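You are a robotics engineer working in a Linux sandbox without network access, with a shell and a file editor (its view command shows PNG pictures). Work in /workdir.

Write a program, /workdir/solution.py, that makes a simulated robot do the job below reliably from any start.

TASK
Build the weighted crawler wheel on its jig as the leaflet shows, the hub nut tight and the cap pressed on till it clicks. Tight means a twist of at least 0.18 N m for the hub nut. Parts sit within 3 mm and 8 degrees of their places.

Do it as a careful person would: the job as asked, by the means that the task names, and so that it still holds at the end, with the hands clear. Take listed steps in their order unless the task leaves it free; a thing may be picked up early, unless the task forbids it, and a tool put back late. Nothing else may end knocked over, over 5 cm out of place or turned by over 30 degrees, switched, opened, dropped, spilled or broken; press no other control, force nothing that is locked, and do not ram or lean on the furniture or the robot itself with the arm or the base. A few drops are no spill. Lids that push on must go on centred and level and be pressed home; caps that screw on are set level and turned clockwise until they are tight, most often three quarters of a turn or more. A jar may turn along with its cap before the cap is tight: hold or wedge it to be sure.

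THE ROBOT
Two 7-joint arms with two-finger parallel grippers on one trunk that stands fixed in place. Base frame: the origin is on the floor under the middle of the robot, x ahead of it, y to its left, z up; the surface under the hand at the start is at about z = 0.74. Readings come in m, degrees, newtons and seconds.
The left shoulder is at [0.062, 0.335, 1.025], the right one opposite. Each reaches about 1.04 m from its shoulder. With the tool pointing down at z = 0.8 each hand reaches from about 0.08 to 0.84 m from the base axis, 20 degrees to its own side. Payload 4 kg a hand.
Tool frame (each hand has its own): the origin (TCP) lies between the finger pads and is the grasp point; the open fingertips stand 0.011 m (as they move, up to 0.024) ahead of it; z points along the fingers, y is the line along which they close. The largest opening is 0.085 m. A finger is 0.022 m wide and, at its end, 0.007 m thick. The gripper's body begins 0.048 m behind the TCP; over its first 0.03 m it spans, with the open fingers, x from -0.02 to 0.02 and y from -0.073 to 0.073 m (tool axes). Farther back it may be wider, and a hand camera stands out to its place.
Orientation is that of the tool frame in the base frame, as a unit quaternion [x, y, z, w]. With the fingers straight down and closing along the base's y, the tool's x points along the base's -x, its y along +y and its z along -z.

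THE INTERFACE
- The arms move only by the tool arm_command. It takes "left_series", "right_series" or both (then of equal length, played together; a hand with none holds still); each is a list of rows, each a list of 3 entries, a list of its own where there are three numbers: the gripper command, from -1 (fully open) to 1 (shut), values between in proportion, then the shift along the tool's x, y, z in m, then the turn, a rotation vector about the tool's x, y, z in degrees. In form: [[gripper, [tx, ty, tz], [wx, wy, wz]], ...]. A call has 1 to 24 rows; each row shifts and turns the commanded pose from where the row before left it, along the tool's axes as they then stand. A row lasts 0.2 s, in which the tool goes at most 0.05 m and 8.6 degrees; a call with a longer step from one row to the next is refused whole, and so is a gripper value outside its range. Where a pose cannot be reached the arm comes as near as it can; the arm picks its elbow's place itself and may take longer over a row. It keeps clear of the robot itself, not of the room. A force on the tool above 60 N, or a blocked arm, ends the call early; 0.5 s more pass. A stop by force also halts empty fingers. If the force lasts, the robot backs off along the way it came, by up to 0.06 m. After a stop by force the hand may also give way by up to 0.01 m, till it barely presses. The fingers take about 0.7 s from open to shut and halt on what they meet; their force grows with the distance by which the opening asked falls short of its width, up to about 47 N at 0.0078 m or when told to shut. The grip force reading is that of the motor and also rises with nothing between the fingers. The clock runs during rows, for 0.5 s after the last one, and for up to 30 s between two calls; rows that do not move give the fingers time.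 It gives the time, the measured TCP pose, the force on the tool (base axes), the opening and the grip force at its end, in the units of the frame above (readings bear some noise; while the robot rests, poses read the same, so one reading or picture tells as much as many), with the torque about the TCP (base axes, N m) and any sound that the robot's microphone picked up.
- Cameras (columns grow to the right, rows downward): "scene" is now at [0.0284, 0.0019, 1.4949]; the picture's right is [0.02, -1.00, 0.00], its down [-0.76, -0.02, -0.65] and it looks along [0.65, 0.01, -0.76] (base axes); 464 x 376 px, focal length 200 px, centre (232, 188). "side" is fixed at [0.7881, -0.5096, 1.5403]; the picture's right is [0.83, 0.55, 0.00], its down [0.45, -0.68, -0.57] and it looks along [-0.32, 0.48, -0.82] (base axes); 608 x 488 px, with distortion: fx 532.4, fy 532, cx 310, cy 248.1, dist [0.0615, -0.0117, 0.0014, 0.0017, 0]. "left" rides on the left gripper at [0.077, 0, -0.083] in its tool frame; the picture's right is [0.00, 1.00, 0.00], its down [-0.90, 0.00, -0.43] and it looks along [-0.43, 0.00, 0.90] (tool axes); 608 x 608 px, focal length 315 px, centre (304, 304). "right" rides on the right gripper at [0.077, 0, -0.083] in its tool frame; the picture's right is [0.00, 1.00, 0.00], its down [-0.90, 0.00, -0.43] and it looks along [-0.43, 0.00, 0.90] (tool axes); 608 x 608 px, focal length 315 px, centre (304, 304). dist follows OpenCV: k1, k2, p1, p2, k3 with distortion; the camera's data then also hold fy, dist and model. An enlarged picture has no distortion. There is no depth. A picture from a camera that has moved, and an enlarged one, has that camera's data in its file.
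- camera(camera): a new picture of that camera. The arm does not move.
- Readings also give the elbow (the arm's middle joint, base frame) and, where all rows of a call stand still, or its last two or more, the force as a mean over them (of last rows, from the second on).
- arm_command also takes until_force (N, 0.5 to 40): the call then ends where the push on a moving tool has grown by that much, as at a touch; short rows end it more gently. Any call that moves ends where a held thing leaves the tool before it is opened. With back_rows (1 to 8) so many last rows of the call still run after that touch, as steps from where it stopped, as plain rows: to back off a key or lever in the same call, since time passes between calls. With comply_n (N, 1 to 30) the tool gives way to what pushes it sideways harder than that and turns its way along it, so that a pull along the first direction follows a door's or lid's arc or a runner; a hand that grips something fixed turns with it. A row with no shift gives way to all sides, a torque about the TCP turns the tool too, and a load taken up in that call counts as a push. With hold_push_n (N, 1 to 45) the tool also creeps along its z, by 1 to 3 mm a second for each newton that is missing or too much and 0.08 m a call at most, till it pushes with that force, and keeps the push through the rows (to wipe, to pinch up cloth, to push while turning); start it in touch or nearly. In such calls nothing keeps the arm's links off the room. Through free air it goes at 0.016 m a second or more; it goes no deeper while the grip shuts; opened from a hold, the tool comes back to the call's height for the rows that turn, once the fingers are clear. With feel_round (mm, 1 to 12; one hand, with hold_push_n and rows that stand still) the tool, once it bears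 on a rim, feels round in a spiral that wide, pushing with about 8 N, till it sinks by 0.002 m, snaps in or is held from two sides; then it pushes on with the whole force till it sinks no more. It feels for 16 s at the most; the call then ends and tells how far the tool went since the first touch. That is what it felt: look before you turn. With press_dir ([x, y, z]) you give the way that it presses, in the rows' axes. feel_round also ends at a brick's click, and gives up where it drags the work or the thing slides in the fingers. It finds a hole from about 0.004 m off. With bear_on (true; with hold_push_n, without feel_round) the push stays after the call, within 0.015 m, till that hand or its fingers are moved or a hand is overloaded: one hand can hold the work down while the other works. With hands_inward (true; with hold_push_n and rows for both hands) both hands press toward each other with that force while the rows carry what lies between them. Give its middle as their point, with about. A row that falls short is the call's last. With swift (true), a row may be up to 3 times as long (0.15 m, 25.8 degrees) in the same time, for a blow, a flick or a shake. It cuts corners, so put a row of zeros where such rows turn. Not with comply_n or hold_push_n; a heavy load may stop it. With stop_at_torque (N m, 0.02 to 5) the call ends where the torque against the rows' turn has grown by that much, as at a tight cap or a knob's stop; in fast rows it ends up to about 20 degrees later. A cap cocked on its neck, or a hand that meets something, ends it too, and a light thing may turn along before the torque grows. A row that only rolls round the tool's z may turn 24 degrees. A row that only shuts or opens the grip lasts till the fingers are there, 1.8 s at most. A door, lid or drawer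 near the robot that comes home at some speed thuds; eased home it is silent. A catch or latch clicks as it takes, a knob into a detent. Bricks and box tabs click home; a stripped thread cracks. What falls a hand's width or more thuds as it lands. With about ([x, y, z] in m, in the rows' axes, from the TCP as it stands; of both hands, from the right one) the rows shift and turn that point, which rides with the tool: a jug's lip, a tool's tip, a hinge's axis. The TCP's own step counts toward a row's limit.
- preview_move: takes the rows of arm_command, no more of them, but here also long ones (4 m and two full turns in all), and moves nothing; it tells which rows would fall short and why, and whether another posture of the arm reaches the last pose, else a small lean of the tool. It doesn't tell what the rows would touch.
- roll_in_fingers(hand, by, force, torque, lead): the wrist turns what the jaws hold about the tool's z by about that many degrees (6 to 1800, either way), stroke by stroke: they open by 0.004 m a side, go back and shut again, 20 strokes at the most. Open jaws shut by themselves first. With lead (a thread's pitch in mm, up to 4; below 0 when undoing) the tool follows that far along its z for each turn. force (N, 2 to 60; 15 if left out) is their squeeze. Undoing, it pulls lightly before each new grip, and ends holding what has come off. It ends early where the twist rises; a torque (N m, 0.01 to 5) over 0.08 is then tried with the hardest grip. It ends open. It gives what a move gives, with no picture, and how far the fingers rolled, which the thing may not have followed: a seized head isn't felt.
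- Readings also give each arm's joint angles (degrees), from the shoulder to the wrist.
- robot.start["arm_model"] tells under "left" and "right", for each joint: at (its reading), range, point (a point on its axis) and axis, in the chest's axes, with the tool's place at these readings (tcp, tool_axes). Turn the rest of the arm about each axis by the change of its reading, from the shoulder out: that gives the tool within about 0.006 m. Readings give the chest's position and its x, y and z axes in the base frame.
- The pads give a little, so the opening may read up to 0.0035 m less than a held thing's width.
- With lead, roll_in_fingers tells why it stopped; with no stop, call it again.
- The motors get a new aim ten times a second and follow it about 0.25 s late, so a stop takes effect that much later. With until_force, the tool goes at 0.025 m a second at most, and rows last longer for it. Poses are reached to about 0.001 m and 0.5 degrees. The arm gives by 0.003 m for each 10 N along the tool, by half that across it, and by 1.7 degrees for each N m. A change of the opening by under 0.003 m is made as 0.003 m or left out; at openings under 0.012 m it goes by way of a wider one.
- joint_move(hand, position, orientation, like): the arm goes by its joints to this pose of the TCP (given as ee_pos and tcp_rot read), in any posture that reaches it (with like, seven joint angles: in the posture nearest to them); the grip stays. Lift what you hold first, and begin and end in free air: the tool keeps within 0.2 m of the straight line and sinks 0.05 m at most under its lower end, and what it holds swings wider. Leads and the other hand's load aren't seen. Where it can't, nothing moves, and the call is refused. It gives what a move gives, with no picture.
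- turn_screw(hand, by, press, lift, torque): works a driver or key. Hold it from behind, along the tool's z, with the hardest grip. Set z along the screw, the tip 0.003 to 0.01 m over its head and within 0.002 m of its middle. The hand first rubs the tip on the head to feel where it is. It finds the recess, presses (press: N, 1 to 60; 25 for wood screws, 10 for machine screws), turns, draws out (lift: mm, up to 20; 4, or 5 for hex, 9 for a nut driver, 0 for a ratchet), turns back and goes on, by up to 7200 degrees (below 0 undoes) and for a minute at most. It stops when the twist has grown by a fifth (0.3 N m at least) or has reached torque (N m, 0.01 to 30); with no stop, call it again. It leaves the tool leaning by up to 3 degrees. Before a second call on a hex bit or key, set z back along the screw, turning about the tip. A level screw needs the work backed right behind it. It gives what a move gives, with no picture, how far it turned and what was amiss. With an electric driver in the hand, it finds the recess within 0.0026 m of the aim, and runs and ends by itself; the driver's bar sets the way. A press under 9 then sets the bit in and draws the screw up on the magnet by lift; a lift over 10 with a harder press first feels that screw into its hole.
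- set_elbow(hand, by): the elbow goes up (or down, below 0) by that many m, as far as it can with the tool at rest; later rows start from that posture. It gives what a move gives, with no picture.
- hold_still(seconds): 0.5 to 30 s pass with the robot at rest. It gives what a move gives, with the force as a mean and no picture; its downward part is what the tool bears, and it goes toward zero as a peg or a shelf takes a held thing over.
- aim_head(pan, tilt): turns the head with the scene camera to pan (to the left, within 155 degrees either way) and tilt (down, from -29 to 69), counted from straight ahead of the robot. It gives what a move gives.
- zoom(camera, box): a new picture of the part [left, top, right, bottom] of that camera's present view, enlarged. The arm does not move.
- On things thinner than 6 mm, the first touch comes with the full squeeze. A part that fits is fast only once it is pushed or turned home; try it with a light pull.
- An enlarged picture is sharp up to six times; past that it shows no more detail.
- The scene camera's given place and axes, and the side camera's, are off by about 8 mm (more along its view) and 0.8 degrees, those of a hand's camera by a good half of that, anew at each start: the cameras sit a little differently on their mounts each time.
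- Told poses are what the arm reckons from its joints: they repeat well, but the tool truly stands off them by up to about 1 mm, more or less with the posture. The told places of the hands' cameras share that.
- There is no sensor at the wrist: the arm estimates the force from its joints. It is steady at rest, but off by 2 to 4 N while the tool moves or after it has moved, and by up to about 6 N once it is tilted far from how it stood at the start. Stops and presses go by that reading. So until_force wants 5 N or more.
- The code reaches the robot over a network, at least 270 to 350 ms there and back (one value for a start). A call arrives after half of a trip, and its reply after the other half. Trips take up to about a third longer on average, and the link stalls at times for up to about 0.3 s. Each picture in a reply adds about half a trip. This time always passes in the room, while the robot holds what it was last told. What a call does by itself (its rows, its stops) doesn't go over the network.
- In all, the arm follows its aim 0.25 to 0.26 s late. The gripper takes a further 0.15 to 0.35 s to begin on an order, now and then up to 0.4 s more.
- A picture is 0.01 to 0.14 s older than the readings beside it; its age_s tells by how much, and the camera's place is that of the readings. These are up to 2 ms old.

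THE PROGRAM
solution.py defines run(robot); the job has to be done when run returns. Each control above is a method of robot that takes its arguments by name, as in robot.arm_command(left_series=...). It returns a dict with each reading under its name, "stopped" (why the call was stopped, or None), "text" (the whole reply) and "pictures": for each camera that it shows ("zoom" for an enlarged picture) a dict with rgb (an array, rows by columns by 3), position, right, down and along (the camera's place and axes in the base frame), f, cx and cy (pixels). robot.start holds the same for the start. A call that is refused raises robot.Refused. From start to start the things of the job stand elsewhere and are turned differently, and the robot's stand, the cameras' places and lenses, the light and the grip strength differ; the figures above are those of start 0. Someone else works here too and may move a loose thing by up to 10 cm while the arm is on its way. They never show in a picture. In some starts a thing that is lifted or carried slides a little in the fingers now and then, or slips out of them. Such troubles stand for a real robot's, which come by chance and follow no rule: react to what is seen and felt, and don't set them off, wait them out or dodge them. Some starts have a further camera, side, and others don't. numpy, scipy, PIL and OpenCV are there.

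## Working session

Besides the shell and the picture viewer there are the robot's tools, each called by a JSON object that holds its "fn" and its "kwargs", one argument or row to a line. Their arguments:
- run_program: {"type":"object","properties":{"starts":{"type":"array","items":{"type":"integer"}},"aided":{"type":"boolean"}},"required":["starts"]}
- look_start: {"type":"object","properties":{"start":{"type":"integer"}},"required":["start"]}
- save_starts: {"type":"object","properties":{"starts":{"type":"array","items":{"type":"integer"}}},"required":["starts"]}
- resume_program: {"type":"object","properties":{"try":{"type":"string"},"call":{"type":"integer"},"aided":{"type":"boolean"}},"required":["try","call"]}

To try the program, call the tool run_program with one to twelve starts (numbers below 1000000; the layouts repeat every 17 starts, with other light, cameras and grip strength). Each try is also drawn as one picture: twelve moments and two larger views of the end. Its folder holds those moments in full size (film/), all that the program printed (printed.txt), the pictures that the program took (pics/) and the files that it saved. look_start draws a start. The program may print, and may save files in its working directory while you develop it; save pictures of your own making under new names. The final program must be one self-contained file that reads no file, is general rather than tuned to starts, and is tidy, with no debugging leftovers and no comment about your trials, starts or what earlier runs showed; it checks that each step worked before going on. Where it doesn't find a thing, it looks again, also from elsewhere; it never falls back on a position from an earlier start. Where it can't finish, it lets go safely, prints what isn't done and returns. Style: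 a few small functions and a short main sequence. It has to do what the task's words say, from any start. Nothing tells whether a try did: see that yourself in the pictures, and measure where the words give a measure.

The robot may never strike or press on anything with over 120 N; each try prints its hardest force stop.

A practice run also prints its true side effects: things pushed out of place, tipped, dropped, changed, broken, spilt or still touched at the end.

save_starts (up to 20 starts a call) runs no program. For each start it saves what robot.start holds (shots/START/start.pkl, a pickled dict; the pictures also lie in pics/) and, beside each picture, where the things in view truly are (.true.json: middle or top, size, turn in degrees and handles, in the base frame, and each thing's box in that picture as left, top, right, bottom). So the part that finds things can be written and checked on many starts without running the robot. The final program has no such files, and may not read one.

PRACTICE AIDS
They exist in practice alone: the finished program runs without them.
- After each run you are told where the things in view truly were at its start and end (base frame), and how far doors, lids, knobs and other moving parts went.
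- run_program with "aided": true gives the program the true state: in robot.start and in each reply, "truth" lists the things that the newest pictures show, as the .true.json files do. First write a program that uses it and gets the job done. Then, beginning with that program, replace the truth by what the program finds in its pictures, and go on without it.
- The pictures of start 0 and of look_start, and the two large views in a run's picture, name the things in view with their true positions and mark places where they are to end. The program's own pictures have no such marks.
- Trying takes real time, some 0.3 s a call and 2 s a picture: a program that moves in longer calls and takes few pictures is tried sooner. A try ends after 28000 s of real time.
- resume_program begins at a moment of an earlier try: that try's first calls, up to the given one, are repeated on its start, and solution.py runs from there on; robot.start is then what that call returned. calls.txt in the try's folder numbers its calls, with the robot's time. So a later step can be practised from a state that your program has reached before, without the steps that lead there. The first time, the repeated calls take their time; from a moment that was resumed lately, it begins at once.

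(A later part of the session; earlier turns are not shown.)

```bash
cd /workdir; cat src/a_geom.py src/b_shapes.py src/c_vision.py src/d_hand.py
```

```text
import collections
import contextlib
import functools
import itertools

import cv2
import numpy as np
from numpy.linalg import inv, norm
from scipy.optimize import least_squares
from scipy.spatial.transform import Rotation

# ---------------------------------------------------------------- poses (4 x 4 matrices; mm and degrees)

UP = np.array([0., 0., 1.])


def shift(x=0., y=0., z=0.):
    T = np.eye(4)
    T[:3, 3] = x, y, z
    return T


def turn(x=0., y=0., z=0.):
    T = np.eye(4)
    T[:3, :3] = Rotation.from_rotvec([x, y, z], degrees=True).as_matrix()
    return T


def apply(T, points):
    """Points moved by a pose, or by each of a stack of poses."""
    return np.asarray(points, float) @ np.swapaxes(T[..., :3, :3], -1, -2) + (T[..., None, :3, 3] if T.ndim > 2 else T[:3, 3])


def placed(T, position):
    """T's orientation at another position."""
    return shift(*(position - T[:3, 3])) @ T


def rotvec(T):
    return Rotation.from_matrix(T[:3, :3]).as_rotvec(degrees=True)


def unit(v):
    return v / np.maximum(norm(v, axis=-1, keepdims=True), 1e-12)


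def dot(a, b):
    return (a * b).sum(-1)


def angle(a, b):
    return np.degrees(np.arctan2(norm(np.cross(a, b), axis=-1), dot(a, b)))


def swing(a, b):
    """Rotation vector of the shortest turn from direction a to direction b."""
    return unit(np.cross(a, b)) * angle(a, b)


def tilt_of(T):
    return angle(T[:3, 2], UP)


def heading(v):
    return np.degrees(np.arctan2(v[1], v[0]))


def wrap(degrees, period=360):
    return (degrees + period / 2) % period - period / 2


DOWN = turn(y=180)
MOUNT = shift(77, 0, -83) @ turn(y=-25.47) @ turn(z=90)


# ---------------------------------------------------------------- shapes

def circle(r, z, x=0., y=0.):
    """Points and tangents of a level circle."""
    a = np.linspace(0, 2 * np.pi, int(np.clip(4 * r, 20, 72)), endpoint=False)
    return np.c_[x + r * np.cos(a), y + r * np.sin(a), z + 0 * a, -np.sin(a), np.cos(a), 0 * a]


def line(a, b, count):
    return np.c_[np.linspace(a, b, count + 2)[1:-1], np.tile(unit(np.subtract(b, a, dtype=float)), (count, 1))]


def sight_lines(points, eye):
    return points[:, None] + unit(eye - points)[:, None] * np.geomspace(0.3, 90, 48)[:, None]


class Round:
    """A turned part, given by its (radius, height) profile. Its origin is the middle of its underside."""

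    def __init__(self, profile, circles=None, sides=True):
        self.radius, self.height = np.max(profile, axis=0)
        self.middle = UP * (self.height + min(z for _, z in profile)) / 2
        self.circles = np.vstack([circle(*c) for c in circles or [p for p in profile if p[0]]])
        self.sides = [(a[0], a[1], b[1]) for a, b in zip(profile, profile[1:]) if sides and a[0] == b[0] and b[1] - a[1] > 5]
        self.hull = np.vstack([circle(*p)[:, :3] for p in profile if p[0]])
        solid = cv2.fillPoly(np.zeros((800, 600), 'u1'), [np.round(np.multiply(profile, 10) + [0, 50]).astype('i4')], 1)
        self.depths = (cv2.distanceTransform(1 - solid, cv2.DIST_L2, 0) - cv2.distanceTransform(solid, cv2.DIST_L2, 0)) / 10
        self.tops = np.where(solid.any(0), 74.9 - solid[::-1].argmax(0) / 10, -np.inf)
        z, r = np.nonzero(self.depths < -1)
        k = np.arange(200)
        z, r = z[k * len(z) // 200] / 10 - 5, r[k * len(r) // 200] / 10
        self.inside = np.c_[r * np.cos(2.4 * k), r * np.sin(2.4 * k), z]

    def distance(self, points):
        """How far points of the part's frame are from its surface; below zero inside it."""
        r, z = np.hypot(points[..., 0], points[..., 1]), points[..., 2]
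        near_r, near_z = np.minimum(r, self.radius + 4), np.clip(z, -4, self.height + 4)
        depth = self.depths[(near_z * 10 + 50.5).astype(int), (near_r * 10 + 0.5).astype(int)]
        return depth + np.hypot(r - near_r, z - near_z)

    def top(self, points):
        """The part's height over points of its frame."""
        return self.tops[np.minimum(10 * np.hypot(points[..., 0], points[..., 1]), 599).astype(int)]

    def edges(self, eye):
        """Points and tangents of the edges that an eye sees (all in the part's frame)."""
        edges = [self.circles]
        for (r, low, high), side in itertools.product(self.sides, (1, -1)):
            if norm(eye[:2]) > 0.15 * abs(eye[2]) + r:
                a = np.arctan2(eye[1], eye[0]) + side * np.arccos(r / norm(eye[:2]))
                x, y = r * np.cos(a), r * np.sin(a)
                edges.append(line((x, y, low), (x, y, high), int((high - low) / 2)))
        edges = np.vstack(edges)
        return edges[self.distance(sight_lines(edges[:, :3], eye)).min(1) > -0.15]


class Square:
    """A level square, centred on its origin."""

    def __init__(self, side):
        self.radius, self.middle = side / 2, np.zeros(3)
        self.corners = side / 2 * np.array([[1, 1, 0], [-1, 1, 0], [-1, -1, 0], [1, -1, 0]])

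    def edges(self, eye):
        return np.vstack([line(a, b, 10) for a, b in zip(self.corners, np.roll(self.corners, 1, axis=0))])


PEG = Square(9.27)
POCKETS = [(19, 0), (0, 19), (-19, 0), (0, -19)]
INNER = Round([(0, 0), (36, 0), (36, 3.7), (30, 4), (30, 13.7), (29.6, 14), (9.5, 14), (7.5, 16), (7.5, 27), (3, 27),
               (3, 65.5), (2, 67), (0, 67)],
              [(36, 0.3), (35.8, 3.8), (30, 4), (29.8, 13.9), (9.5, 14), (7.5, 16), (7.5, 27), (2, 67)]
              + [(6.55, 13.85, x, y) for x, y in POCKETS])
WEIGHT = Round([(0, 0), (4.8, 0), (6, 1.2), (6, 20.8), (4.8, 22), (0, 22)])
RING = Round([(26, 0), (29.2, 0), (29.7, 0.5), (29.7, 13.5), (29.2, 14), (26, 14)],
             [(26, 0.3), (29.65, 0.4), (29.7, 13.5), (29.2, 14), (26, 14)])
TYRE = Round([(33, 0), (47, 0), (54, 3), (54, 40), (47, 44), (30.3, 44), (30.3, 3)], [(30.3, 44), (47, 44), (30.3, 3)], False)
OUTER = Round([(3.3, 0), (28, 0), (29.8, 2), (29.8, 19), (36, 19), (36, 22), (27.1, 22), (27.1, 3), (10, 3), (10, 15), (3.3, 15)],
              [(29.8, 2), (36, 19), (36, 22), (27.1, 22), (10, 15), (3.3, 15)])
WASHER = Round([(3.3, 0), (9.55, 0), (9.95, 0.4), (9.95, 6.6), (9.55, 7), (3.3, 7)])
NUT = Round([(3.3, 0), (7, 0), (7, 3), (12.8, 3), (12.8, 10.8), (12.6, 11), (3.3, 11)], [(12.6, 11), (3.3, 11), (12.7, 3.2), (7, 0), (3.3, 0)])
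CAP = Round([(3.1, 0), (7, 0), (7, 9.5), (4, 12), (0, 12), (0, 6), (3.1, 6)], [(3.1, 0), (7, 0), (7, 9.5), (4, 12)])

STUD = Round([(0, 51), (3, 51), (3, 65.5), (2, 67), (0, 67)], [(2, 67), (3, 65.5)])


def tilted(tilts, step):
    """Orientations with those tilts, leaning to all sides in steps of that many degrees."""
    return [turn(z=a) @ turn(y=tilt) for tilt in tilts for a in range(0, 360 if tilt % 180 else 1, step)]


class Kind:
    """A sort of part: its shape and colour, its seats on the jig, and how it is gripped.

    tints: the ranges of its red, green / red and blue / green. level: how high over the jig's plate it comes to rest.
    The fingers close on a width, between the two heights of band, with their tips no lower than floor; on a wall, that
    far from the part's axis. slide: the last of its way home, where the fingers have no room. symmetry: the turn about
    its axis after which it fits its seat again. tumbles: the tilts at which it may lie after a fall."""

    def __init__(self, name, shape, tints, level, width, band, floor, wall=0., gap=12., squeeze=9., slide=0., symmetry=15,
                 tumbles=(), places=((0, 0),)):
        self.name, self.shape, self.tints, self.width, self.band, self.floor = name, shape, np.array(tints), width, band, floor
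        self.wall, self.gap, self.squeeze, self.slide, self.symmetry, self.tumbles = wall, gap, squeeze, slide, symmetry, tumbles
        self.seats = [shift(x, y, level) for x, y in places]


GREY = [(0.8, 1.2), (0.8, 1.2)]
INNER_RIM = Kind('inner rim', INNER, [(60, 300)] + GREY, 0, 15, (16, 27), 19, symmetry=90, tumbles=[118])
BRASS_WEIGHT = Kind('brass weight', WEIGHT, [(50, 300), (0.52, 1.06), (0.2, 1)], 4, 12, (1.2, 20.8), 11.5, tumbles=[90], places=POCKETS)
LOCK_RING = Kind('lock ring', RING, [(0, 300), (1.25, 5), (0.3, 0.9)], 14, 59.4, (0.5, 13.5), 3, squeeze=6, tumbles=[90])
CRAWLER_TYRE = Kind('tyre', TYRE, [(0, 130), (0.75, 1.3), (0.7, 1.3)], 3, 25.5, (3, 41), 31, wall=41, gap=9)
OUTER_RIM = Kind('outer rim', OUTER, [(40, 300), (0, 0.58), (0, 1.5)], 28, 72, (19, 22), 14.5, gap=11, squeeze=7, slide=6.5, tumbles=[70])
HUB_WASHER = Kind('hub washer', WASHER, [(0, 190), (1.2, 5), (1.1, 3.5)], 43, 19.9, (0.4, 6.6), 1.5, tumbles=[90])
HUB_NUT = Kind('hub nut', NUT, [(50, 300)] + GREY, 55.5, 25.6, (3, 11), 3, tumbles=[90, 180])
HUB_CAP = Kind('hub cap', CAP, [(70, 300), (0.74, 1.06), (0.05, 0.68)], 63, 14, (0, 9.5), 2, tumbles=[90, 180])
LARGE_KINDS, SMALL_KINDS = [CRAWLER_TYRE, OUTER_RIM, LOCK_RING, INNER_RIM], [HUB_NUT, HUB_WASHER, HUB_CAP, BRASS_WEIGHT]
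NUT_HOME, CAP_HOME = 50., 62.


# ---------------------------------------------------------------- pictures

def tip_ahead(opening):
    """How far the fingertips stand ahead of the TCP."""
    return np.sqrt(57.5 ** 2 - (opening / 2 - 5.5) ** 2) - 33


def camera_pose(picture):
    T = shift(*np.multiply(picture['position'], 1000))
    T[:3, :3] = Rotation.from_matrix(np.c_[picture['right'], picture['down'], picture['along']]).as_matrix()
    return T


def doubled(directions):
    """Unit vectors in a picture at twice the angle, so that opposite directions become the same."""
    u, v = directions.T
    return np.c_[u * u - v * v, 2 * u * v].astype('f4')


class View:
    """A picture with its camera's pose; from a hand's camera, also with the fingers that hide a part of it."""

    def __init__(self, picture, camera, tool=None, opening=None):
        self.rgb, self.camera, self.tool, self.opening = picture['rgb'], camera, tool, opening
        self.blockers = []
        self.f, self.centre = picture['f'], np.array([picture['cx'], picture['cy']]) - 0.5
        self.size = np.array(self.rgb.shape[1::-1])
        self.tones = cv2.GaussianBlur(np.sqrt(self.rgb.astype('f4') + 8) * 20, (0, 0), 1)
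        self.grain = max(0.5, np.median(norm(self.tones[:, 2:] - self.tones[:, :-2], axis=2)) / 2)

    @property
    def eye(self):
        return self.camera[:3, 3]

    def field(self):
        """At each pixel, how clear an edge is there (0 to 1) and twice its direction, as a vector."""
        slopes = cv2.Sobel(self.tones, -1, 1, 0, scale=1 / 8) + 1j * cv2.Sobel(self.tones, -1, 0, 1, scale=1 / 8)
        field = (slopes ** 2).sum(2)
        field /= abs(field) + (5 * self.grain) ** 2
        return np.dstack([field.real, field.imag]).astype('f4')

    def among(self, parts):
        """This view, knowing that these parts hide what lies behind them."""
        self.blockers = parts
        return self

    def project(self, points):
        p = apply(inv(self.camera), points)
        return p[..., :2] / np.maximum(p[..., 2:], 1) * self.f + self.centre

    def rays(self, pixels):
        pixels = np.asarray(pixels, float)
        return np.concatenate([(pixels - self.centre) / self.f, np.ones_like(pixels[..., :1])], -1) @ self.camera[:3, :3].T

    def on_level(self, pixels, z):
        rays = self.rays(pixels)
        return self.eye + rays * (z - self.eye[2]) / np.minimum(rays[..., 2:], -1e-3)

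    def scale(self, point):
        """Pixels to the millimetre at that point."""
        return self.f / max(apply(inv(self.camera), point)[2], 1)

    def sample(self, image, pixels):
        return cv2.remap(image, pixels.astype('f4'), None, cv2.INTER_CUBIC, borderMode=cv2.BORDER_REPLICATE)

    def shows(self, points):
        """Which points lie in the picture and are not behind the gripper."""
        pixels = self.project(points)
        shown = ((pixels > 3) & (pixels < self.size - 4)).all(-1)
        if self.tool is None:
            return shown
        half, tip = self.opening / 2, tip_ahead(self.opening)
        boxes = [((-11.5, half - 0.7, tip - 39), (11.5, half + 8.5, tip + 0.5)), ((-8, half + 7, tip - 39), (8, half + 17, tip - 2)),
                 ((-20, max(min(half, 15), half - 20), -70), (20, 90, tip - 37)), ((-40, 0, -120), (37, 45, -47))]
        eye = apply(inv(self.tool), self.eye)
        rays = apply(inv(self.tool), points) - eye
        for box, side in itertools.product(boxes, (1, -1)):
            a, b = ((np.multiply(corner, [1, side, 1]) - eye) / (rays + 1e-9) for corner in box)
            enters, leaves = np.minimum(a, b).max(-1), np.maximum(a, b).min(-1)
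            shown &= ~((enters < leaves) & (enters < 1) & (leaves > 0))
        return shown

    def uncovered(self, points):
        """Which points are shown, and not hidden by the known parts."""
        shown = self.shows(points)
        for part in self.blockers:
            shown &= part.kind.shape.distance(apply(inv(part.pose), sight_lines(points, self.eye))).min(1) > -0.15
        return shown

    def has_colour(self, kind, T):
        """Whether the middling colour fits a part of that kind at pose T. On its side, the inner rim mirrors any colour."""
        points = apply(T, kind.shape.inside)
        points = points[self.uncovered(points)]
        if not len(points):
            return False
        rgb = np.median(self.sample(self.rgb, self.project(points)[None])[0], axis=0) + 2.
        tint = np.r_[rgb[0], rgb[1:] / rgb[:2]]
        return all((kind.tints[:, 0] <= tint) & (tint <= kind.tints[:, 1])) or (kind is INNER_RIM and tilt_of(T) > 55)

    def knots(self, point):
        """The pixels round which edges of all directions crowd, as they do on a small thing."""
        scale = self.scale(point)
        spread = cv2.GaussianBlur(np.dstack([self.field, norm(self.field, axis=2)]), (0, 0), 6 * scale)
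        crowding = (spread[..., 2] - norm(spread[..., :2], axis=2)) * scale
        window = np.ones((2 * int(9 * scale) + 1,) * 2)
        return np.argwhere((crowding > 0.5) & (crowding == cv2.dilate(crowding, window)))[:, ::-1]

    def outline(self, shape, T):
        """The shape's edges at pose T that this view shows: points, their pixels and the directions there."""
        edges = shape.edges(apply(inv(T), self.eye))
        points = apply(T, edges[:, :3])
        shown = self.uncovered(points)
        points, tangents = points[shown], edges[shown, 3:] @ T[:3, :3].T
        pixels = self.project(points)
        return points, pixels, unit(self.project(points + 0.1 * tangents) - pixels)

    def match(self, shape, T, reach):
        """For each edge point: the plane through the nearest edge in the picture, the distance to it, and its clearness."""
        points, pixels, along = self.outline(shape, T)
        if len(points) < 8:
            return np.zeros((1, 3)), np.zeros((1, 3)), np.zeros(1), np.zeros(1)
        across = along[:, ::-1] * [1, -1]
        width = max(reach * self.scale(points.mean(0)), 1)
        steps = np.arange(-int(1.5 * width) - 3, int(1.5 * width) + 4)
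        strip = pixels[:, None] + steps[:, None] * across[:, None]
        tones = sum(self.sample(self.tones, strip + k * along[:, None]) for k in (-1.5, 0, 1.5)) / 3
        slope = norm(tones[:, 2:] - tones[:, :-2], axis=2) / 2
        before, here, after, steps = slope[:, :-2], slope[:, 1:-1], slope[:, 2:], steps[2:-2]
        clear = np.clip((here - 1.5 * self.grain) / (here + 2 * self.grain), 0, 1) * (here > before) * (here >= after)
        best = np.arange(len(points)), (clear * np.exp(-0.5 * (steps / width) ** 2)).argmax(1)
        peak = 0.5 * (before[best] - after[best]) / np.minimum(before[best] - 2 * here[best] + after[best], -1e-6)
        found = pixels + (steps[best[1]] + np.clip(peak, -0.5, 0.5))[:, None] * across
        normals = unit(np.cross(self.rays(found), self.rays(found + along)))
        aligned = dot(unit(self.sample(self.field, found[None])[0]), doubled(across))
        return points, normals, dot(points - self.eye, normals), clear[best] * np.clip(2.5 * aligned - 1, 0, 1)


def middle(shape, T):
    return apply(T, shape.middle)


def fit(shape, T, views, sigma, reach=1.2, axes=np.eye(4)):
    """Pull a shape from pose T onto the edges in the views; gives the pose and the share of its edges found, in the worst direction.

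    sigma: how far it may shift along and turn about the axes. Each view but the last may be a little off."""
    pivot, count = middle(shape, T), 6 + 3 * len(views)
    frame = np.kron(np.eye(count // 3), axes[:3, :3])
    stiffness = frame / np.r_[sigma, [0.3] * (count - 9), [1e-3] * 3] ** 2 @ frame.T
    x = np.zeros(count)
    for tolerance in np.r_[np.geomspace(reach, 0.25, 6), 0.25]:
        pose = shift(*(pivot + x[:3])) @ turn(*x[3:6]) @ shift(*-pivot) @ T
        H, g, shares = stiffness, -stiffness @ x, []
        for view, k in zip(views, range(6, count, 3)):
            points, normals, miss, clear = view.match(shape, shift(*x[k:k + 3]) @ pose, tolerance)
            pixel = 1 / view.scale(pivot)
            weight = clear / (1 + (miss / max(0.4 * tolerance, 0.5 * pixel)) ** 2) ** 2
            J = np.zeros((len(points), count))
            J[:, :3] = J[:, k:k + 3] = normals
            J[:, 3:6] = np.radians(np.cross(points - pivot - x[:3], normals))
            weighted = J.T * weight / len(points) / max(0.02, 0.1 * pixel) ** 2
            H, g = H + weighted @ J, g - weighted @ miss
            found = np.minimum(2 * clear, 1) * np.exp(-0.5 * (miss / max(0.15 + 0.004 * shape.radius, 0.6 * pixel)) ** 2)
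            ways = (normals @ view.camera[:3, :2] @ [[1, 0.7, 0, -0.7], [0, 0.7, 1, 0.7]]) ** 4
            shares.append(np.min(found @ ways / (ways.sum(0) + 0.5)))
        x += np.linalg.solve(H, g)
    return pose, min(shares)


def best_fit(shape, guesses, *arguments):
    """Fit from each of the guessed poses, and once more from the best result."""
    pose, _ = max((fit(shape, T, *arguments) for T in guesses), key=lambda result: result[1])
    return fit(shape, pose, *arguments)


def search(shape, guesses, view, radius, keep=4, blur=1.):
    """Slide each guessed pose level over the picture, up to radius; gives those that lie best on its edges."""
    scale = view.scale(middle(shape, guesses[0]))
    zoom = min(1., 1 / (scale * blur * (0.3 + 0.012 * shape.radius)))
    field = cv2.resize(view.field, None, fx=zoom, fy=zoom, interpolation=cv2.INTER_AREA)
    n = int(radius * scale * zoom) + 1
    field = np.pad(cv2.GaussianBlur(field, (0, 0), 0.7), ((n, n + 1), (n, n + 1), (0, 0)))
    found = []
    for T in guesses:
        _, pixels, along = view.outline(shape, T)
        votes = np.zeros((2 * n + 1, 2 * n + 1), 'f4')
        for (u, v), w in zip(((pixels + 0.5) * zoom).astype(int), -doubled(along)):
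            votes += field[v:v + 2 * n + 1, u:u + 2 * n + 1] @ w
        _, top, _, at = cv2.minMaxLoc(votes)
        here = middle(shape, T)
        there = view.on_level(view.project(here) + (np.array(at) - n) / zoom, here[2])
        found.append((top / (len(pixels) + 20), shift(*(there - here)) @ T))
    return [T for _, T in sorted(found, key=lambda item: -item[0])[:keep]]


# ---------------------------------------------------------------- the hands

UPPER_ARM, FOREARM, WRIST_TO_TCP = 421., 314., 309.5
FULLY_OPEN = 85.


class Trouble(Exception):
    """A step did not go as meant; it may be tried again."""


class Stuck(Exception):
    """The job cannot be finished."""


def hand_balls(opening):
    """Balls (x, y, z, radius) that fill the gripper, its camera and the wrist."""
    tip = [(x, y, 0, 0) for x in (-11, -4, 4, 11) for y in (0, 7)]
    pad = [(x, 3.5, z, 3.5) for x in (-7.5, 7.5) for z in (-4, -12, -21, -32)]
    back = [(x, *ball) for x in (-5, 5) for ball in [(9.5, -7, 2.5), (12, -13, 2.5), (12, -24, 4)]] + [(0, 10, -37, 12), (0, 20, -54, 19)]
    finger = np.vstack([np.add(tip + pad + back, [0, opening / 2, tip_ahead(opening), 0]), (0, 42 + opening / 8, -72, 21)])
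    body = [(0, 0, -90, 39), (0, 0, -135, 46), (0, 0, -190, 50), (0, 0, -250, 50), (0, 0, -310, 55), (80, 0, -100, 30), (60, 0, -165, 35)]
    return np.vstack([finger, finger * [1, -1, 1, 1], body])


def between(A, B, t, extra_turn=0.):
    """The tool pose at share t of the way from A to B: its lean and its turn about the upright change evenly."""
    leans = [swing(-UP, T[:3, 2]) for T in (A, B)]
    yaws = [heading((turn(*-lean) @ T @ DOWN)[:, 0]) for lean, T in zip(leans, (A, B))]
    yaw = yaws[0] + t * (wrap(yaws[1] - yaws[0]) + extra_turn)
    return shift(*(A + t * (B - A))[:3, 3]) @ turn(*(leans[0] + t * (leans[1] - leans[0]))) @ turn(z=yaw) @ DOWN


class Hand:
    def __init__(self, robot, name):
        self.robot, self.name, self.side = robot, name, 1 if name == 'left' else -1
        self.shoulder, self.berth = np.array([60., 333. * self.side, 1025.]), np.array([300., 295. * self.side, 1030.])
        self.reading, self.mount, self.grip, self.plate = robot.start, MOUNT, -1., None
        self.pose, self.sounds = self.measured(), ''

    def read(self, what):
        return np.array(self.reading[f'{self.name}_{what}'], float)

    def measured(self):
        return shift(*1000 * self.read('ee_pos')) @ turn(*Rotation.from_quat(self.read('tcp_rot')).as_rotvec(degrees=True))

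    @property
    def opening(self):
        return 1000 * float(self.read('opening'))

    def posture(self, T):
        """With the elbow up: the elbow's place, the arm's stretch, and the wrist's twist, bend and roll (0 to 360)."""
        x, y, z, tcp = np.moveaxis(T[..., :3, :], -1, 0)
        line = tcp - WRIST_TO_TCP * z - self.shoulder
        stretch, forward = norm(line, axis=-1), unit(line)
        span = np.clip(stretch, 150, UPPER_ARM + FOREARM - 1)[..., None]
        a = (UPPER_ARM ** 2 - FOREARM ** 2 + span ** 2) / (2 * span)
        hinge = unit(np.cross(UP, forward))
        upper = a * forward + np.sqrt(UPPER_ARM ** 2 - a ** 2) * np.cross(forward, hinge)
        forearm = span * forward - upper
        wrist = np.cross(forearm, z)
        roll = np.degrees(np.arctan2(-dot(wrist, x), dot(wrist, y))) % 360
        return self.shoulder + upper, stretch, angle(hinge, wrist), angle(forearm, z), roll

    def strain(self, T):
        """Zero where the arm takes the pose with ease; over one where it comes near its limits."""
        _, stretch, twist, bend, roll = self.posture(T)
        wrist = T[..., :2, 3] - WRIST_TO_TCP * T[..., :2, 2]
        other_hand = norm(wrist - self.berth[:2] * [1, -1], axis=-1)
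        excess = [(stretch - 712) / 12, (330 - stretch) / 40, (twist - 80) / 25, (35 - bend) / 12, (bend - 98) / 10,
                  (abs(roll - 180) - 135) / 15, (320 - other_hand) / 50]
        return np.sum(np.maximum(excess, 0) ** 2, axis=0)

    def way(self, goal, count=12):
        """Poses from here to the goal, turning the way round that the last joint allows."""
        rolls = [self.posture(between(self.pose, goal, t))[4] for t in np.linspace(0, 1, 13)]
        now = 180 - self.side * self.read('joint angles')[6]
        ends = now + wrap(rolls[0] - now) + wrap(np.diff(rolls)).sum()
        extra = 360 * np.round((rolls[-1] - ends) / 360) if not -15 < ends < 375 or abs(rolls[-1] - 180) < 165 else 0
        return [between(self.pose, goal, t, extra) for t in np.linspace(0, 1, count + 1)[1:]]

    def play(self, rows, **options):
        self.reading = self.robot.arm_command(**{self.name + '_series': rows}, **options)
        self.sounds += str(self.reading.get('heard') or '')
        return self.reading['stopped']

    def still(self, count):
        return [[self.grip, [0, 0, 0], [0, 0, 0]]] * count

    def follow(self, poses, step=40., rest=1, **options):
        """Go through the poses in straight lines; gives why the arm stopped or fell short, or None.

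        The rows count from the commanded pose, which a stop or the end of the arm's reach sets back; lag and touch do not."""
        rows, at = [], self.pose
        for goal in poses:
            count = int(max(norm((goal - at)[:3, 3]) / step, norm(rotvec(inv(at) @ goal)) / 8.3)) + 1
            start, rotation = at, rotvec(inv(at) @ goal)
            for t in np.arange(1, count + 1) / count:
                pose = placed(start @ turn(*t * rotation), (start + t * (goal - start))[:3, 3])
                change, at = inv(at) @ pose, pose
                rows.append([self.grip, (change[:3, 3] / 1000).tolist(), rotvec(change).tolist()])
        rows += self.still(rest)
        stopped = None
        for k in range(0, len(rows), 24):
            stopped = stopped or self.play(rows[k:k + 24], **options)
        if self.miss(at) > 2 and not stopped and not options:
            self.play(self.still(2))
        self.pose = self.measured() if stopped or self.miss(at) > 2 and not options else at
        return stopped or (f'the {self.name} hand fell short' if self.miss(at) > 6 else None)

    def miss(self, goal):
        """How far the tool is from the goal; a degree counts as one and a half millimetres."""
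        error = inv(goal) @ self.measured()
        return max(norm(error[:3, 3]), 1.5 * norm(rotvec(error)))

    def move(self, *poses, **options):
        failure = self.follow(poses, **options)
        if failure:
            raise Trouble(failure)

    def raise_elbow(self):
        if norm(1000 * self.read('elbow') - self.posture(self.pose)[0]) > 55:
            self.reading = self.robot.set_elbow(hand=self.name, by=0.25)

    def open_to(self, width):
        """Set the opening; a width of zero shuts the fingers as hard as they go."""
        self.grip = float(np.clip(1 - 2 * width / FULLY_OPEN, -1, 1))
        self.play(self.still(1))

    def look(self, point=None, radius=None):
        """Take a picture, enlarged round the point if one is given. It also tells the tool's pose most exactly."""
        if point is None:
            picture = self.robot.camera(camera=self.name)['pictures'][self.name]
        else:
            p = apply(inv(self.pose @ self.mount), point)
            half = int(np.clip(315 * radius / max(p[2], 1), 51, 304))
            u, v = np.clip(304 + 315 * p[:2] / max(p[2], 1), half, 608 - half).astype(int).tolist()
            picture = self.robot.zoom(camera=self.name, box=[u - half, v - half, u + half, v + half])['pictures']['zoom']
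        self.pose = camera_pose(picture) @ inv(MOUNT)
        return View(picture, self.pose @ self.mount, self.pose, self.opening)

    def aimed(self, orientation, point, distance, offset=(0., -0.2)):
        """The tool pose of that orientation whose camera has the point at that distance and offset from its axis."""
        camera = orientation @ self.mount
        return shift(*(point - apply(camera, distance * unit(np.r_[offset, 1.])))) @ orientation
```

```bash
cd /workdir; cat src/e_bench.py src/f_scene.py src/g_plan.py
```

```text
# ---------------------------------------------------------------- the jig, and the cameras' true places

TABLE_GUESS, BOARD_THICKNESS, PLATE_THICKNESS, PEG_HEIGHT = 740., 6., 10., 8.


def facing(hand, point, roll, outward=0., sideways=0.):
    """A tool orientation near straight down. roll turns the camera from the shoulder's side toward the other arm."""
    bearing = heading(point - hand.shoulder)
    return turn(z=bearing) @ turn(sideways, -outward) @ turn(z=hand.side * roll) @ DOWN


def lowest(T, opening=FULLY_OPEN):
    balls = hand_balls(opening)
    return (apply(T, balls[:, :3])[:, 2] - balls[:, 3]).min()


def park(hand):
    goal = placed(facing(hand, hand.berth, 60), hand.berth)
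    if norm((goal - hand.pose)[:3, 3]) > 20:
        hand.move(shift(z=max(0, 900 - hand.pose[2, 3])) @ hand.pose)
        hand.move(*hand.way(goal), step=48, rest=0)
        hand.raise_elbow()


def spot_jig(view):
    """The middle of the blue square plate in a view, turned as its sides are, or None."""
    r, g, b = np.moveaxis(cv2.GaussianBlur(view.rgb.astype('f4'), (0, 0), 1) + 4, 2, 0)
    contours, _ = cv2.findContours((b > 1.25 * r).astype('u1'), cv2.RETR_EXTERNAL, cv2.CHAIN_APPROX_NONE)
    level = TABLE_GUESS + BOARD_THICKNESS + PLATE_THICKNESS - 3
    for contour in contours:
        outline = view.on_level(contour[:, 0], level)[:, :2].astype('f4')
        centre, sides, angle = cv2.minAreaRect(outline)
        if 80 < min(sides) and max(sides) < 112 and cv2.contourArea(outline) > 0.85 * sides[0] * sides[1]:
            T = shift(*centre, level) @ turn(z=wrap(angle, 90))
            around = view.sample(view.rgb, view.project(apply(T, circle(75, -7)[:, :3]))[None])[0].astype(float)
            if np.mean(around[:, 0] > 1.2 * around[:, 2]) > 0.5:
                return T
    return None


def find_jig(robot, hands):
    for pan in 0, 20, -20:
        robot.aim_head(pan=pan, tilt=50)
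        picture = robot.zoom(camera='scene', box=[116, 94, 348, 282])['pictures']['zoom']
        found = spot_jig(View(picture, camera_pose(picture)))
        if found is not None:
            return found
    for hand, y in itertools.product(hands, (100, -50)):
        spot = np.array([480., y * hand.side, 1020.])
        hand.move(*hand.way(placed(facing(hand, spot, 50), spot)))
        found = spot_jig(hand.look())
        park(hand)
        if found is not None:
            return found
    raise Trouble('the jig was not found')


def outlook(hand, point, distance, roll, outward=0., sideways=0., offset=(0., -0.2), above=TABLE_GUESS + 100):
    """A pose for a look at the point: as asked, or leaning and drawn back as far as reach and clearance call for."""
    options = []
    for more, back, spin in itertools.product(range(0, 50, 6), range(0, 120, 15), (0, 15, 30)):
        T = hand.aimed(facing(hand, point, roll + spin, outward + more, sideways), point, distance + back, offset)
        options.append((20 * hand.strain(T) + more / 6 + back / 15 + spin / 10 + max(0, above - lowest(T)), T))
    return min(options, key=lambda option: option[0])[1]


def solve_mount(sights, peg):
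    """The camera's mount and the peg's pose that explain where its corners were seen, and how well they do so."""
    def unpack(x):
        return MOUNT @ shift(*x[:3]) @ turn(*x[3:6]), peg @ shift(*x[6:9]) @ turn(z=x[9])

    def misses(x):
        mount, top = unpack(x)
        seen = [apply(inv(tool @ mount) @ top, PEG.corners) for tool, _ in sights]
        errors = np.array([p[:, :2] - rays * p[:, 2:] for p, (_, rays) in zip(seen, sights)])
        shifts = errors.mean(1, keepdims=True)
        data = np.r_[shifts.ravel() / 0.15, (errors - shifts).ravel() / 0.04]
        return np.r_[data / (1 + (data / 2) ** 2) ** 0.35, x / [4, 4, 4, 0.4, 0.4, 0.4, 15, 15, 3, 3]]

    result = least_squares(misses, np.zeros(10))
    return *unpack(result.x), 0.15 * np.median(abs(result.fun[:2 * len(sights)]))


def calibrate(hand, plate):
    """Look at the jig's peg from several sides: gives the top of its plate and corrects the camera's mount."""
    hand.move(*hand.way(outlook(hand, plate[:3, 3], 230, 50)))
    hand.raise_elbow()
    closer = spot_jig(hand.look())
    rough = peg = (plate if closer is None else closer) @ shift(z=PEG_HEIGHT + 3)
    sights = []
    for distance, roll, outward, sideways, offset in [
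            (190, 50, 0, 0, (0, -0.2)), (170, 100, 0, 0, (0, -0.1)), (170, 130, 0, -22, (0, -0.6)), (250, 175, 0, 0, (0.4, -0.1)),
            (170, 215, 0, 0, (-0.1, 0)), (170, 180, 25, 0, (0, -0.2)), (170, 70, 0, 22, (-0.45, -0.3)), (170, 50, 22, 0, (0.35, -0.4))]:
        hand.move(*hand.way(outlook(hand, peg[:3, 3], distance, roll, outward, sideways * hand.side, offset)), rest=2)
        hand.raise_elbow()
        view = hand.look(peg[:3, 3], 30)
        guesses = search(PEG, [peg @ shift(z=z) for z in (-8, 0, 8)], view, 22)
        pose, share = best_fit(PEG, guesses, [view], [9, 9, 9, 1, 1, 3], 0.6)
        if share > 0.6:
            corners = apply(inv(view.camera) @ pose, PEG.corners)
            sights.append((view.tool, corners[:, :2] / corners[:, 2:]))
            hand.mount, peg, scatter = solve_mount(sights, rough)
    if len(sights) < 5 or scatter > 0.4:
        raise Trouble(f'the {hand.name} camera did not make out the peg')
    return peg @ shift(z=-PEG_HEIGHT)


# ---------------------------------------------------------------- what stands on the table

Part = collections.namedtuple('Part', 'kind pose share', defaults=[1.])
TABLE, BOARD, LEAFLET = -16., -10., 170.
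SLABS = [(112, 250, BOARD), (49, 49, -4), (45, 45, 0)]


def laid(shape, orientation, place, ground):
    """The shape in that orientation with its middle over the place, lowered till it touches the ground."""
    T = shift(*(place - middle(shape, orientation))) @ orientation
    hull = apply(T, shape.hull)
    return shift(z=np.max(ground(hull) - hull[:, 2])) @ T


def credible(part):
    """Whether enough of a part's edges were found. The outer rim shows few of them when it stands on edge."""
    return part.share > (0.18 if part.kind is OUTER_RIM and tilt_of(part.pose) > 55 else 0.33)


def overlap(part, others):
    """The largest share of the part that lies inside one of the others."""
    inside = apply(part.pose, part.kind.shape.inside)
    return max((np.mean(other.kind.shape.distance(apply(inv(other.pose), inside)) < 0) for other in others), default=0)


class Scene:
    """The jig's plate, the parts fitted on it (in the plate's frame) and the loose parts seen round it."""

    def __init__(self, plate, fitted=(), loose=()):
        self.plate, self.fitted, self.loose, self.fallen = plate, list(fitted), list(loose), set()

    @property
    def wheel(self):
        return [part._replace(pose=self.plate @ part.pose) for part in self.fitted]

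    def at(self, x=0., y=0., z=0.):
        return apply(self.plate, [x, y, z])

    def free_seats(self, kind):
        taken = [part.pose[:2, 3] for part in self.fitted if part.kind is kind]
        return [self.plate @ seat for seat in kind.seats if all(norm(seat[:2, 3] - place) > 10 for place in taken)]

    def ground(self, points):
        """The height of the table, the board, the jig or the wheel under the points."""
        p = apply(inv(self.plate), points)
        levels = [np.where((abs(p[..., 0]) < a) & (abs(p[..., 1]) < b), top, TABLE) for a, b, top in SLABS]
        levels += [T[2, 3] + kind.shape.top(p - T[:3, 3]) for kind, T, _ in self.fitted]
        return np.max(levels, axis=0) + self.plate[2, 3]

    def from_jig(self, part):
        """How far the part lies from the jig's edge; below zero if it is over the jig."""
        x, y, _ = abs(apply(inv(self.plate), middle(part.kind.shape, part.pose)))
        return np.hypot(max(x - SLABS[1][0], 0), max(y - SLABS[1][1], 0)) - part.kind.shape.radius

    def room(self, points, without=None):
        """How far the points are from the nearest thing."""
        p = apply(inv(self.plate), points)
        nearest = p[..., 2] - TABLE
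        for half_x, half_y, top in SLABS:
            out = np.stack([abs(p[..., 0]) - half_x, abs(p[..., 1]) - half_y, p[..., 2] - top], -1)
            nearest = np.minimum(nearest, norm(np.maximum(out, 0), axis=-1) + np.minimum(out.max(-1), 0))
        for part in self.fitted:
            nearest = np.minimum(nearest, part.kind.shape.distance(apply(inv(part.pose), p)))
        for part in self.loose:
            if part is not without:
                nearest = np.minimum(nearest, part.kind.shape.distance(apply(inv(part.pose), points)) - 2)
        return nearest

    def elbow_room(self, points):
        """How far the points are from the surroundings, where unknown things may stand: the farther out, the taller."""
        x, y, z = np.moveaxis(apply(inv(self.plate), points), -1, 0)
        behind = 0.94 * (LEAFLET - x) + 0.34 * (z - TABLE)
        beside = np.maximum(268 - abs(y), z - TABLE - np.clip(x - 20, 40, 110) - np.maximum(abs(y) - 400, 0))
        return np.minimum(behind, beside)

    def risk(self, tools, opening, without=None):
        """For each tool pose, a cost that grows as the hand comes near anything."""
        balls = hand_balls(opening)
        points = apply(tools, balls[:, :3])
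        room = (self.room(points, without) - balls[:, 3]).min(-1)
        spare = (self.elbow_room(points) - balls[:, 3]).min(-1)
        return 4 * np.maximum(1 - room, 0) ** 2 + 2 * np.exp(-np.maximum(room, 0) / 4) + (np.maximum(12 - spare, 0) / 12) ** 2

    def tumbled(self, kind):
        """Small parts may lie over at any time; large ones only after a fall."""
        return tilted(kind.tumbles, 15) if kind in SMALL_KINDS or kind in self.fallen else []

    def resting(self, kind, place):
        """The ways in which a part may rest on the board, the table or the edge between them, at about that place."""
        shape, orientations = kind.shape, [turn(z=a) for a in range(0, 90 if kind.symmetry == 90 else 1, 15)]
        heights = self.ground(place + circle(shape.radius + 10, 0)[:, :3]) - self.plate[2, 3]
        levels = self.plate[2, 3] + np.unique(np.where(heights < BOARD - 1, TABLE, BOARD))
        poses = [laid(shape, R, place, lambda _: level) for level in levels for R in orientations + self.tumbled(kind)]
        if len(levels) > 1:
            leans = tilted((5, 10) if kind in LARGE_KINDS else (12, 22, 32), 45)
            poses += [laid(shape, lean @ R, place, lambda _: levels[0]) for lean in leans for R in orientations[::2]]
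        return poses

    def identify(self, kind, view, place, radius=10.):
        """The part of that kind that best explains the edges and the colour seen near the place, or None."""
        guesses = [T for T in search(kind.shape, self.resting(kind, place), view, radius, 3) if view.has_colour(kind, T)]
        fits = [Part(kind, *fit(kind.shape, T, [view], [5, 5, 1.5, 4, 4, 8])) for T in guesses]
        return max(filter(credible, fits), key=lambda part: part.share, default=None)

    def hides(self, view, point, parts):
        """Whether one of the parts stands in the line of sight to the point, or close to it."""
        ray = point + unit(view.eye - point) * np.arange(0., 100, 3)[:, None]
        return any(part.kind.shape.distance(apply(inv(part.pose), ray)).min() < 3 for part in parts)

    def scan(self, view, reach=0.):
        """Bring the list of the loose parts beside the jig up to date from a view; reach widens the field in which they are sought."""
        def in_field(point):
            x, y, _ = apply(inv(self.plate), point)
            return -160 - reach < x < LEAFLET and abs(y) < 270 + reach and max(abs(x), abs(y)) > 45

        def in_view(point, margin):
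            return view.shows(point + circle(margin, 0)[:, :3]).all()

        level, found = self.plate[2, 3] + BOARD, []
        wanted = [kind for kind in LARGE_KINDS + SMALL_KINDS if self.free_seats(kind)]
        centre = view.on_level(view.size / 2, level)
        grid = view.on_level(view.size * list(itertools.product((0.5, 0.3, 0.7, 0.1, 0.9), repeat=2)), level)
        for kind in (kind for kind in wanted if kind in LARGE_KINDS):
            for orientations in filter(None, ([np.eye(4)], self.tumbled(kind))):
                guesses = [laid(kind.shape, R, place, lambda _: level) for place in grid for R in orientations]
                for rough in search(kind.shape, guesses, view, 0.11 * view.size[0] / view.scale(centre), 3):
                    if in_field(rough[:3, 3]) and view.has_colour(kind, rough):
                        found.append(self.identify(kind, view, middle(kind.shape, rough)))
        covers = self.wheel + [part for part in found if part]
        for place in view.on_level(view.knots(centre), level + 5):
            if in_field(place) and in_view(place, 6) and not self.hides(view, place - 8 * UP, covers):
                found += [self.identify(kind, view, place, 16) for kind in wanted if kind in SMALL_KINDS]
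        found = [part for part in found if part and self.from_jig(part) > 1]
        kept = [part for part in self.loose if self.from_jig(part) < 4 or not in_view(part.pose[:3, 3], part.kind.shape.radius + 10)]
        self.loose = []
        for part in sorted(kept + found, key=lambda part: -part.share - (part.kind in LARGE_KINDS)):
            extra = sum(other.kind is part.kind for other in self.loose) >= len(self.free_seats(part.kind))
            if overlap(part, self.loose) < 0.15 and not (extra and part.share < 0.5):
                self.loose.append(part)

    def settle(self, part, views):
        """Fit a part on the jig anew, from poses near its own in which it rests on what is under it."""
        shape, steps = part.kind.shape, [(0, 0, 0), (3, 0, 0), (-3, 0, 0), (0, 3, 0), (0, -3, 0)]
        for _ in range(2):
            guesses = [laid(shape, lean @ part.pose, middle(shape, part.pose) + step, self.ground) for lean in tilted([0, 7], 90) for step in steps]
            part = Part(part.kind, *best_fit(shape, [part.pose] + guesses, views, [3, 3, 3, 8, 8, 8], 1.5))
        return part

    def scan_jig(self, kind, views):
        """Note a part of that kind that two views show fallen on the jig or the wheel, or leaning on them."""
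        def possible(part):
            return overlap(part, self.wheel + self.loose) < 0.4 and all(view.has_colour(kind, part.pose) for view in views)

        shape, found = kind.shape, []
        spacing, step, blur = (35, 12, 2) if kind in LARGE_KINDS else (22, 20, 1)
        for x, y, tilt in itertools.product(range(-2, 3), range(-2, 3), range(0, max(kind.tumbles, default=36) + step + 1, step)):
            place = self.at(spacing * x, spacing * y)
            first, second = sorted(views, key=lambda view: norm(view.eye - place))
            guesses = [laid(shape, R, place, lambda hull: self.ground(hull[hull[:, 2].argmin()])) for R in tilted([tilt], 20)]
            T = search(shape, guesses, first, 0.7 * spacing, 1, blur)[0]
            if first.has_colour(kind, T):
                along_sight = [shift(*d * unit(first.eye - middle(shape, T))) @ T for d in range(-32, 33, 4)]
                found.append(Part(kind, *fit(shape, search(shape, along_sight, second, 2, 1, blur)[0], views, [4, 4, 4, 12, 12, 12], 3)))
        found = [self.settle(part, views) for part in sorted(filter(possible, found), key=lambda part: part.share)[-4:]]
        self.loose += sorted(filter(possible, filter(credible, found)), key=lambda part: part.share)[-1:]


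# ---------------------------------------------------------------- choosing a grasp

Plan = collections.namedtuple('Plan', 'cost hand grasp goal')
YAWS = np.array([turn(z=a) for a in range(0, 360, 15)])
HOVER, HOPELESS = 60., 150.


def attitude(T):
    """0 for a part that stands, 90 for one that lies on its side, 180 for one that is upside down."""
    return 90 * int(tilt_of(T) > 55) + 90 * int(tilt_of(T) > 125)


def way_out(T):
    """The direction in which a part at that pose is lifted, and from which it is approached."""
    return UP if attitude(T) == 90 else T[:3, 2] * np.sign(T[2, 2])


@functools.cache
def grasps(kind, slant):
    """Tool poses in the part's frame that hold it well, at about that slant to its axis, and the cost of each."""
    leans = sorted({side * (slant + lean) for side in (1, -1) for lean in range(-32, 33, 8)})
    offsets = [0] if kind.wall else range(-8, 9) if slant else (0, 3, -3, 6, -6)
    balls, tip, found = hand_balls(kind.width + kind.gap), tip_ahead(kind.width), []
    band = np.arange(*kind.band, 0.25)[:, None] * UP
    for lean, offset, rise in itertools.product(leans, offsets, range(-12, 3, 2) if slant else (0, 1.5, 3)):
        T = shift(offset, kind.wall, kind.floor + rise + 11 * abs(np.sin(np.radians(lean)))) @ turn(y=lean) @ DOWN @ shift(z=-tip)
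        x, _, z = apply(inv(T), band).T
        contact = 0.25 * np.sum((abs(x) < 10.5) & (z < tip))
        if contact > 2.5 and np.min(kind.shape.distance(apply(T, balls[:, :3])) - balls[:, 3]) > 0.8:
            found.append((T, 20 / min(contact, 10) + abs(abs(lean) - slant) / 25 + abs(offset) / 10 + max(rise, 0) / 3))
    costs = np.array([cost for _, cost in found])
    return np.array([T for T, _ in found]), costs - costs.min()


def plan_move(scene, hands, part, goals):
    """The best way for one hand to take the part and put it at one of the goals."""
    kind, plans = part.kind, [Plan(np.inf, hands[0], None, None)]
    tools, own_costs = grasps(kind, (attitude(part.pose) + attitude(goals[0])) // 2)

    def costs(hand, pose, chosen, opening):
        """For each grasp and each turn about the part's axis that differs for its seat: the least cost, and its yaw."""
        poses = pose @ YAWS @ tools[chosen, None]
        cost = 4 * hand.strain(poses) + hand.strain(shift(z=HOVER) @ poses)
        reached = cost < 30
        cost[reached] += scene.risk(poses[reached], opening, part)
        cost[~reached] += HOPELESS
        cost = cost.reshape(len(chosen), -1, kind.symmetry // 15)
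        return cost.min(1), cost.argmin(1) * cost.shape[2] + np.arange(cost.shape[2])

    for hand in hands:
        pick, pick_yaws = costs(hand, part.pose, np.arange(len(tools)), kind.width + kind.gap)
        pick += own_costs[:, None]
        chosen = np.argsort(pick.min(1))[:120]
        for goal in goals:
            place, place_yaws = costs(hand, goal, chosen, kind.width + 5)
            total = pick[chosen] + place + (goal[2, 3] - goals[0][2, 3]) / 2
            k, n = np.unravel_index(total.argmin(), total.shape)
            taken, put = YAWS[pick_yaws[chosen[k], n]], YAWS[place_yaws[k, n]]
            plans.append(Plan(total[k, n], hand, taken @ tools[chosen[k]], goal @ put @ inv(taken)))
    return min(plans, key=lambda plan: plan.cost)


def free_spots(scene, part):
    """Poses on the board where the part can be put down, the roomiest spots first."""
    spots = np.array([scene.at(x, y, BOARD) for x in (-70, -35, 0, 35) for y in range(-200, 201, 25)])
    around = spots[:, None] + np.vstack([circle(r, 12 + r / 3)[::4, :3] for r in (1, 15, 30, 45)])
    rooms, best = np.minimum(scene.room(around, part) - (around - spots[:, None])[..., 2], 0).sum(1) - abs(spots - scene.at())[:, 1] / 100, []
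    for spot in spots[np.argsort(-rooms)]:
        if len(best) < 3 and all(norm(spot - other) > 60 for other in best):
            best.append(spot)
    return best


def plan_next(scene, hands, part):
    """The part's next move: to its seat, or a quarter turn nearer to upright; by way of a stop where that is easier."""
    goals, spots = [shift(z=part.kind.slide) @ seat for seat in scene.free_seats(part.kind)], free_spots(scene, part)
    stops = [shift(*spot) for spot in spots]
    lying, leaning = ([laid(part.kind.shape, R, spots[0], scene.ground) for R in tilted(tilts, 45)] for tilts in ([90], [20, 40]))
    if attitude(part.pose) == 90 and part.kind in LARGE_KINDS:
        goals, stops = stops + leaning, []
    elif attitude(part.pose) == 90:
        goals, stops = [shift(z=drop) @ stop for stop in stops[:2] for drop in (0, 3, 6, 9)], lying
    elif attitude(part.pose) == 180:
        goals, stops = lying, []
    plans = [plan_move(scene, hands, part, goals)]
    later = Scene(scene.plate, scene.fitted, [other for other in scene.loose if other is not part])
    for stop in stops if plans[0].cost > 8 else []:
        first = plan_move(scene, hands, part, [stop])
        plans.append(first._replace(cost=first.cost + plan_move(later, hands, part._replace(pose=stop), goals).cost + 1))
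    return min(plans, key=lambda plan: plan.cost)
```

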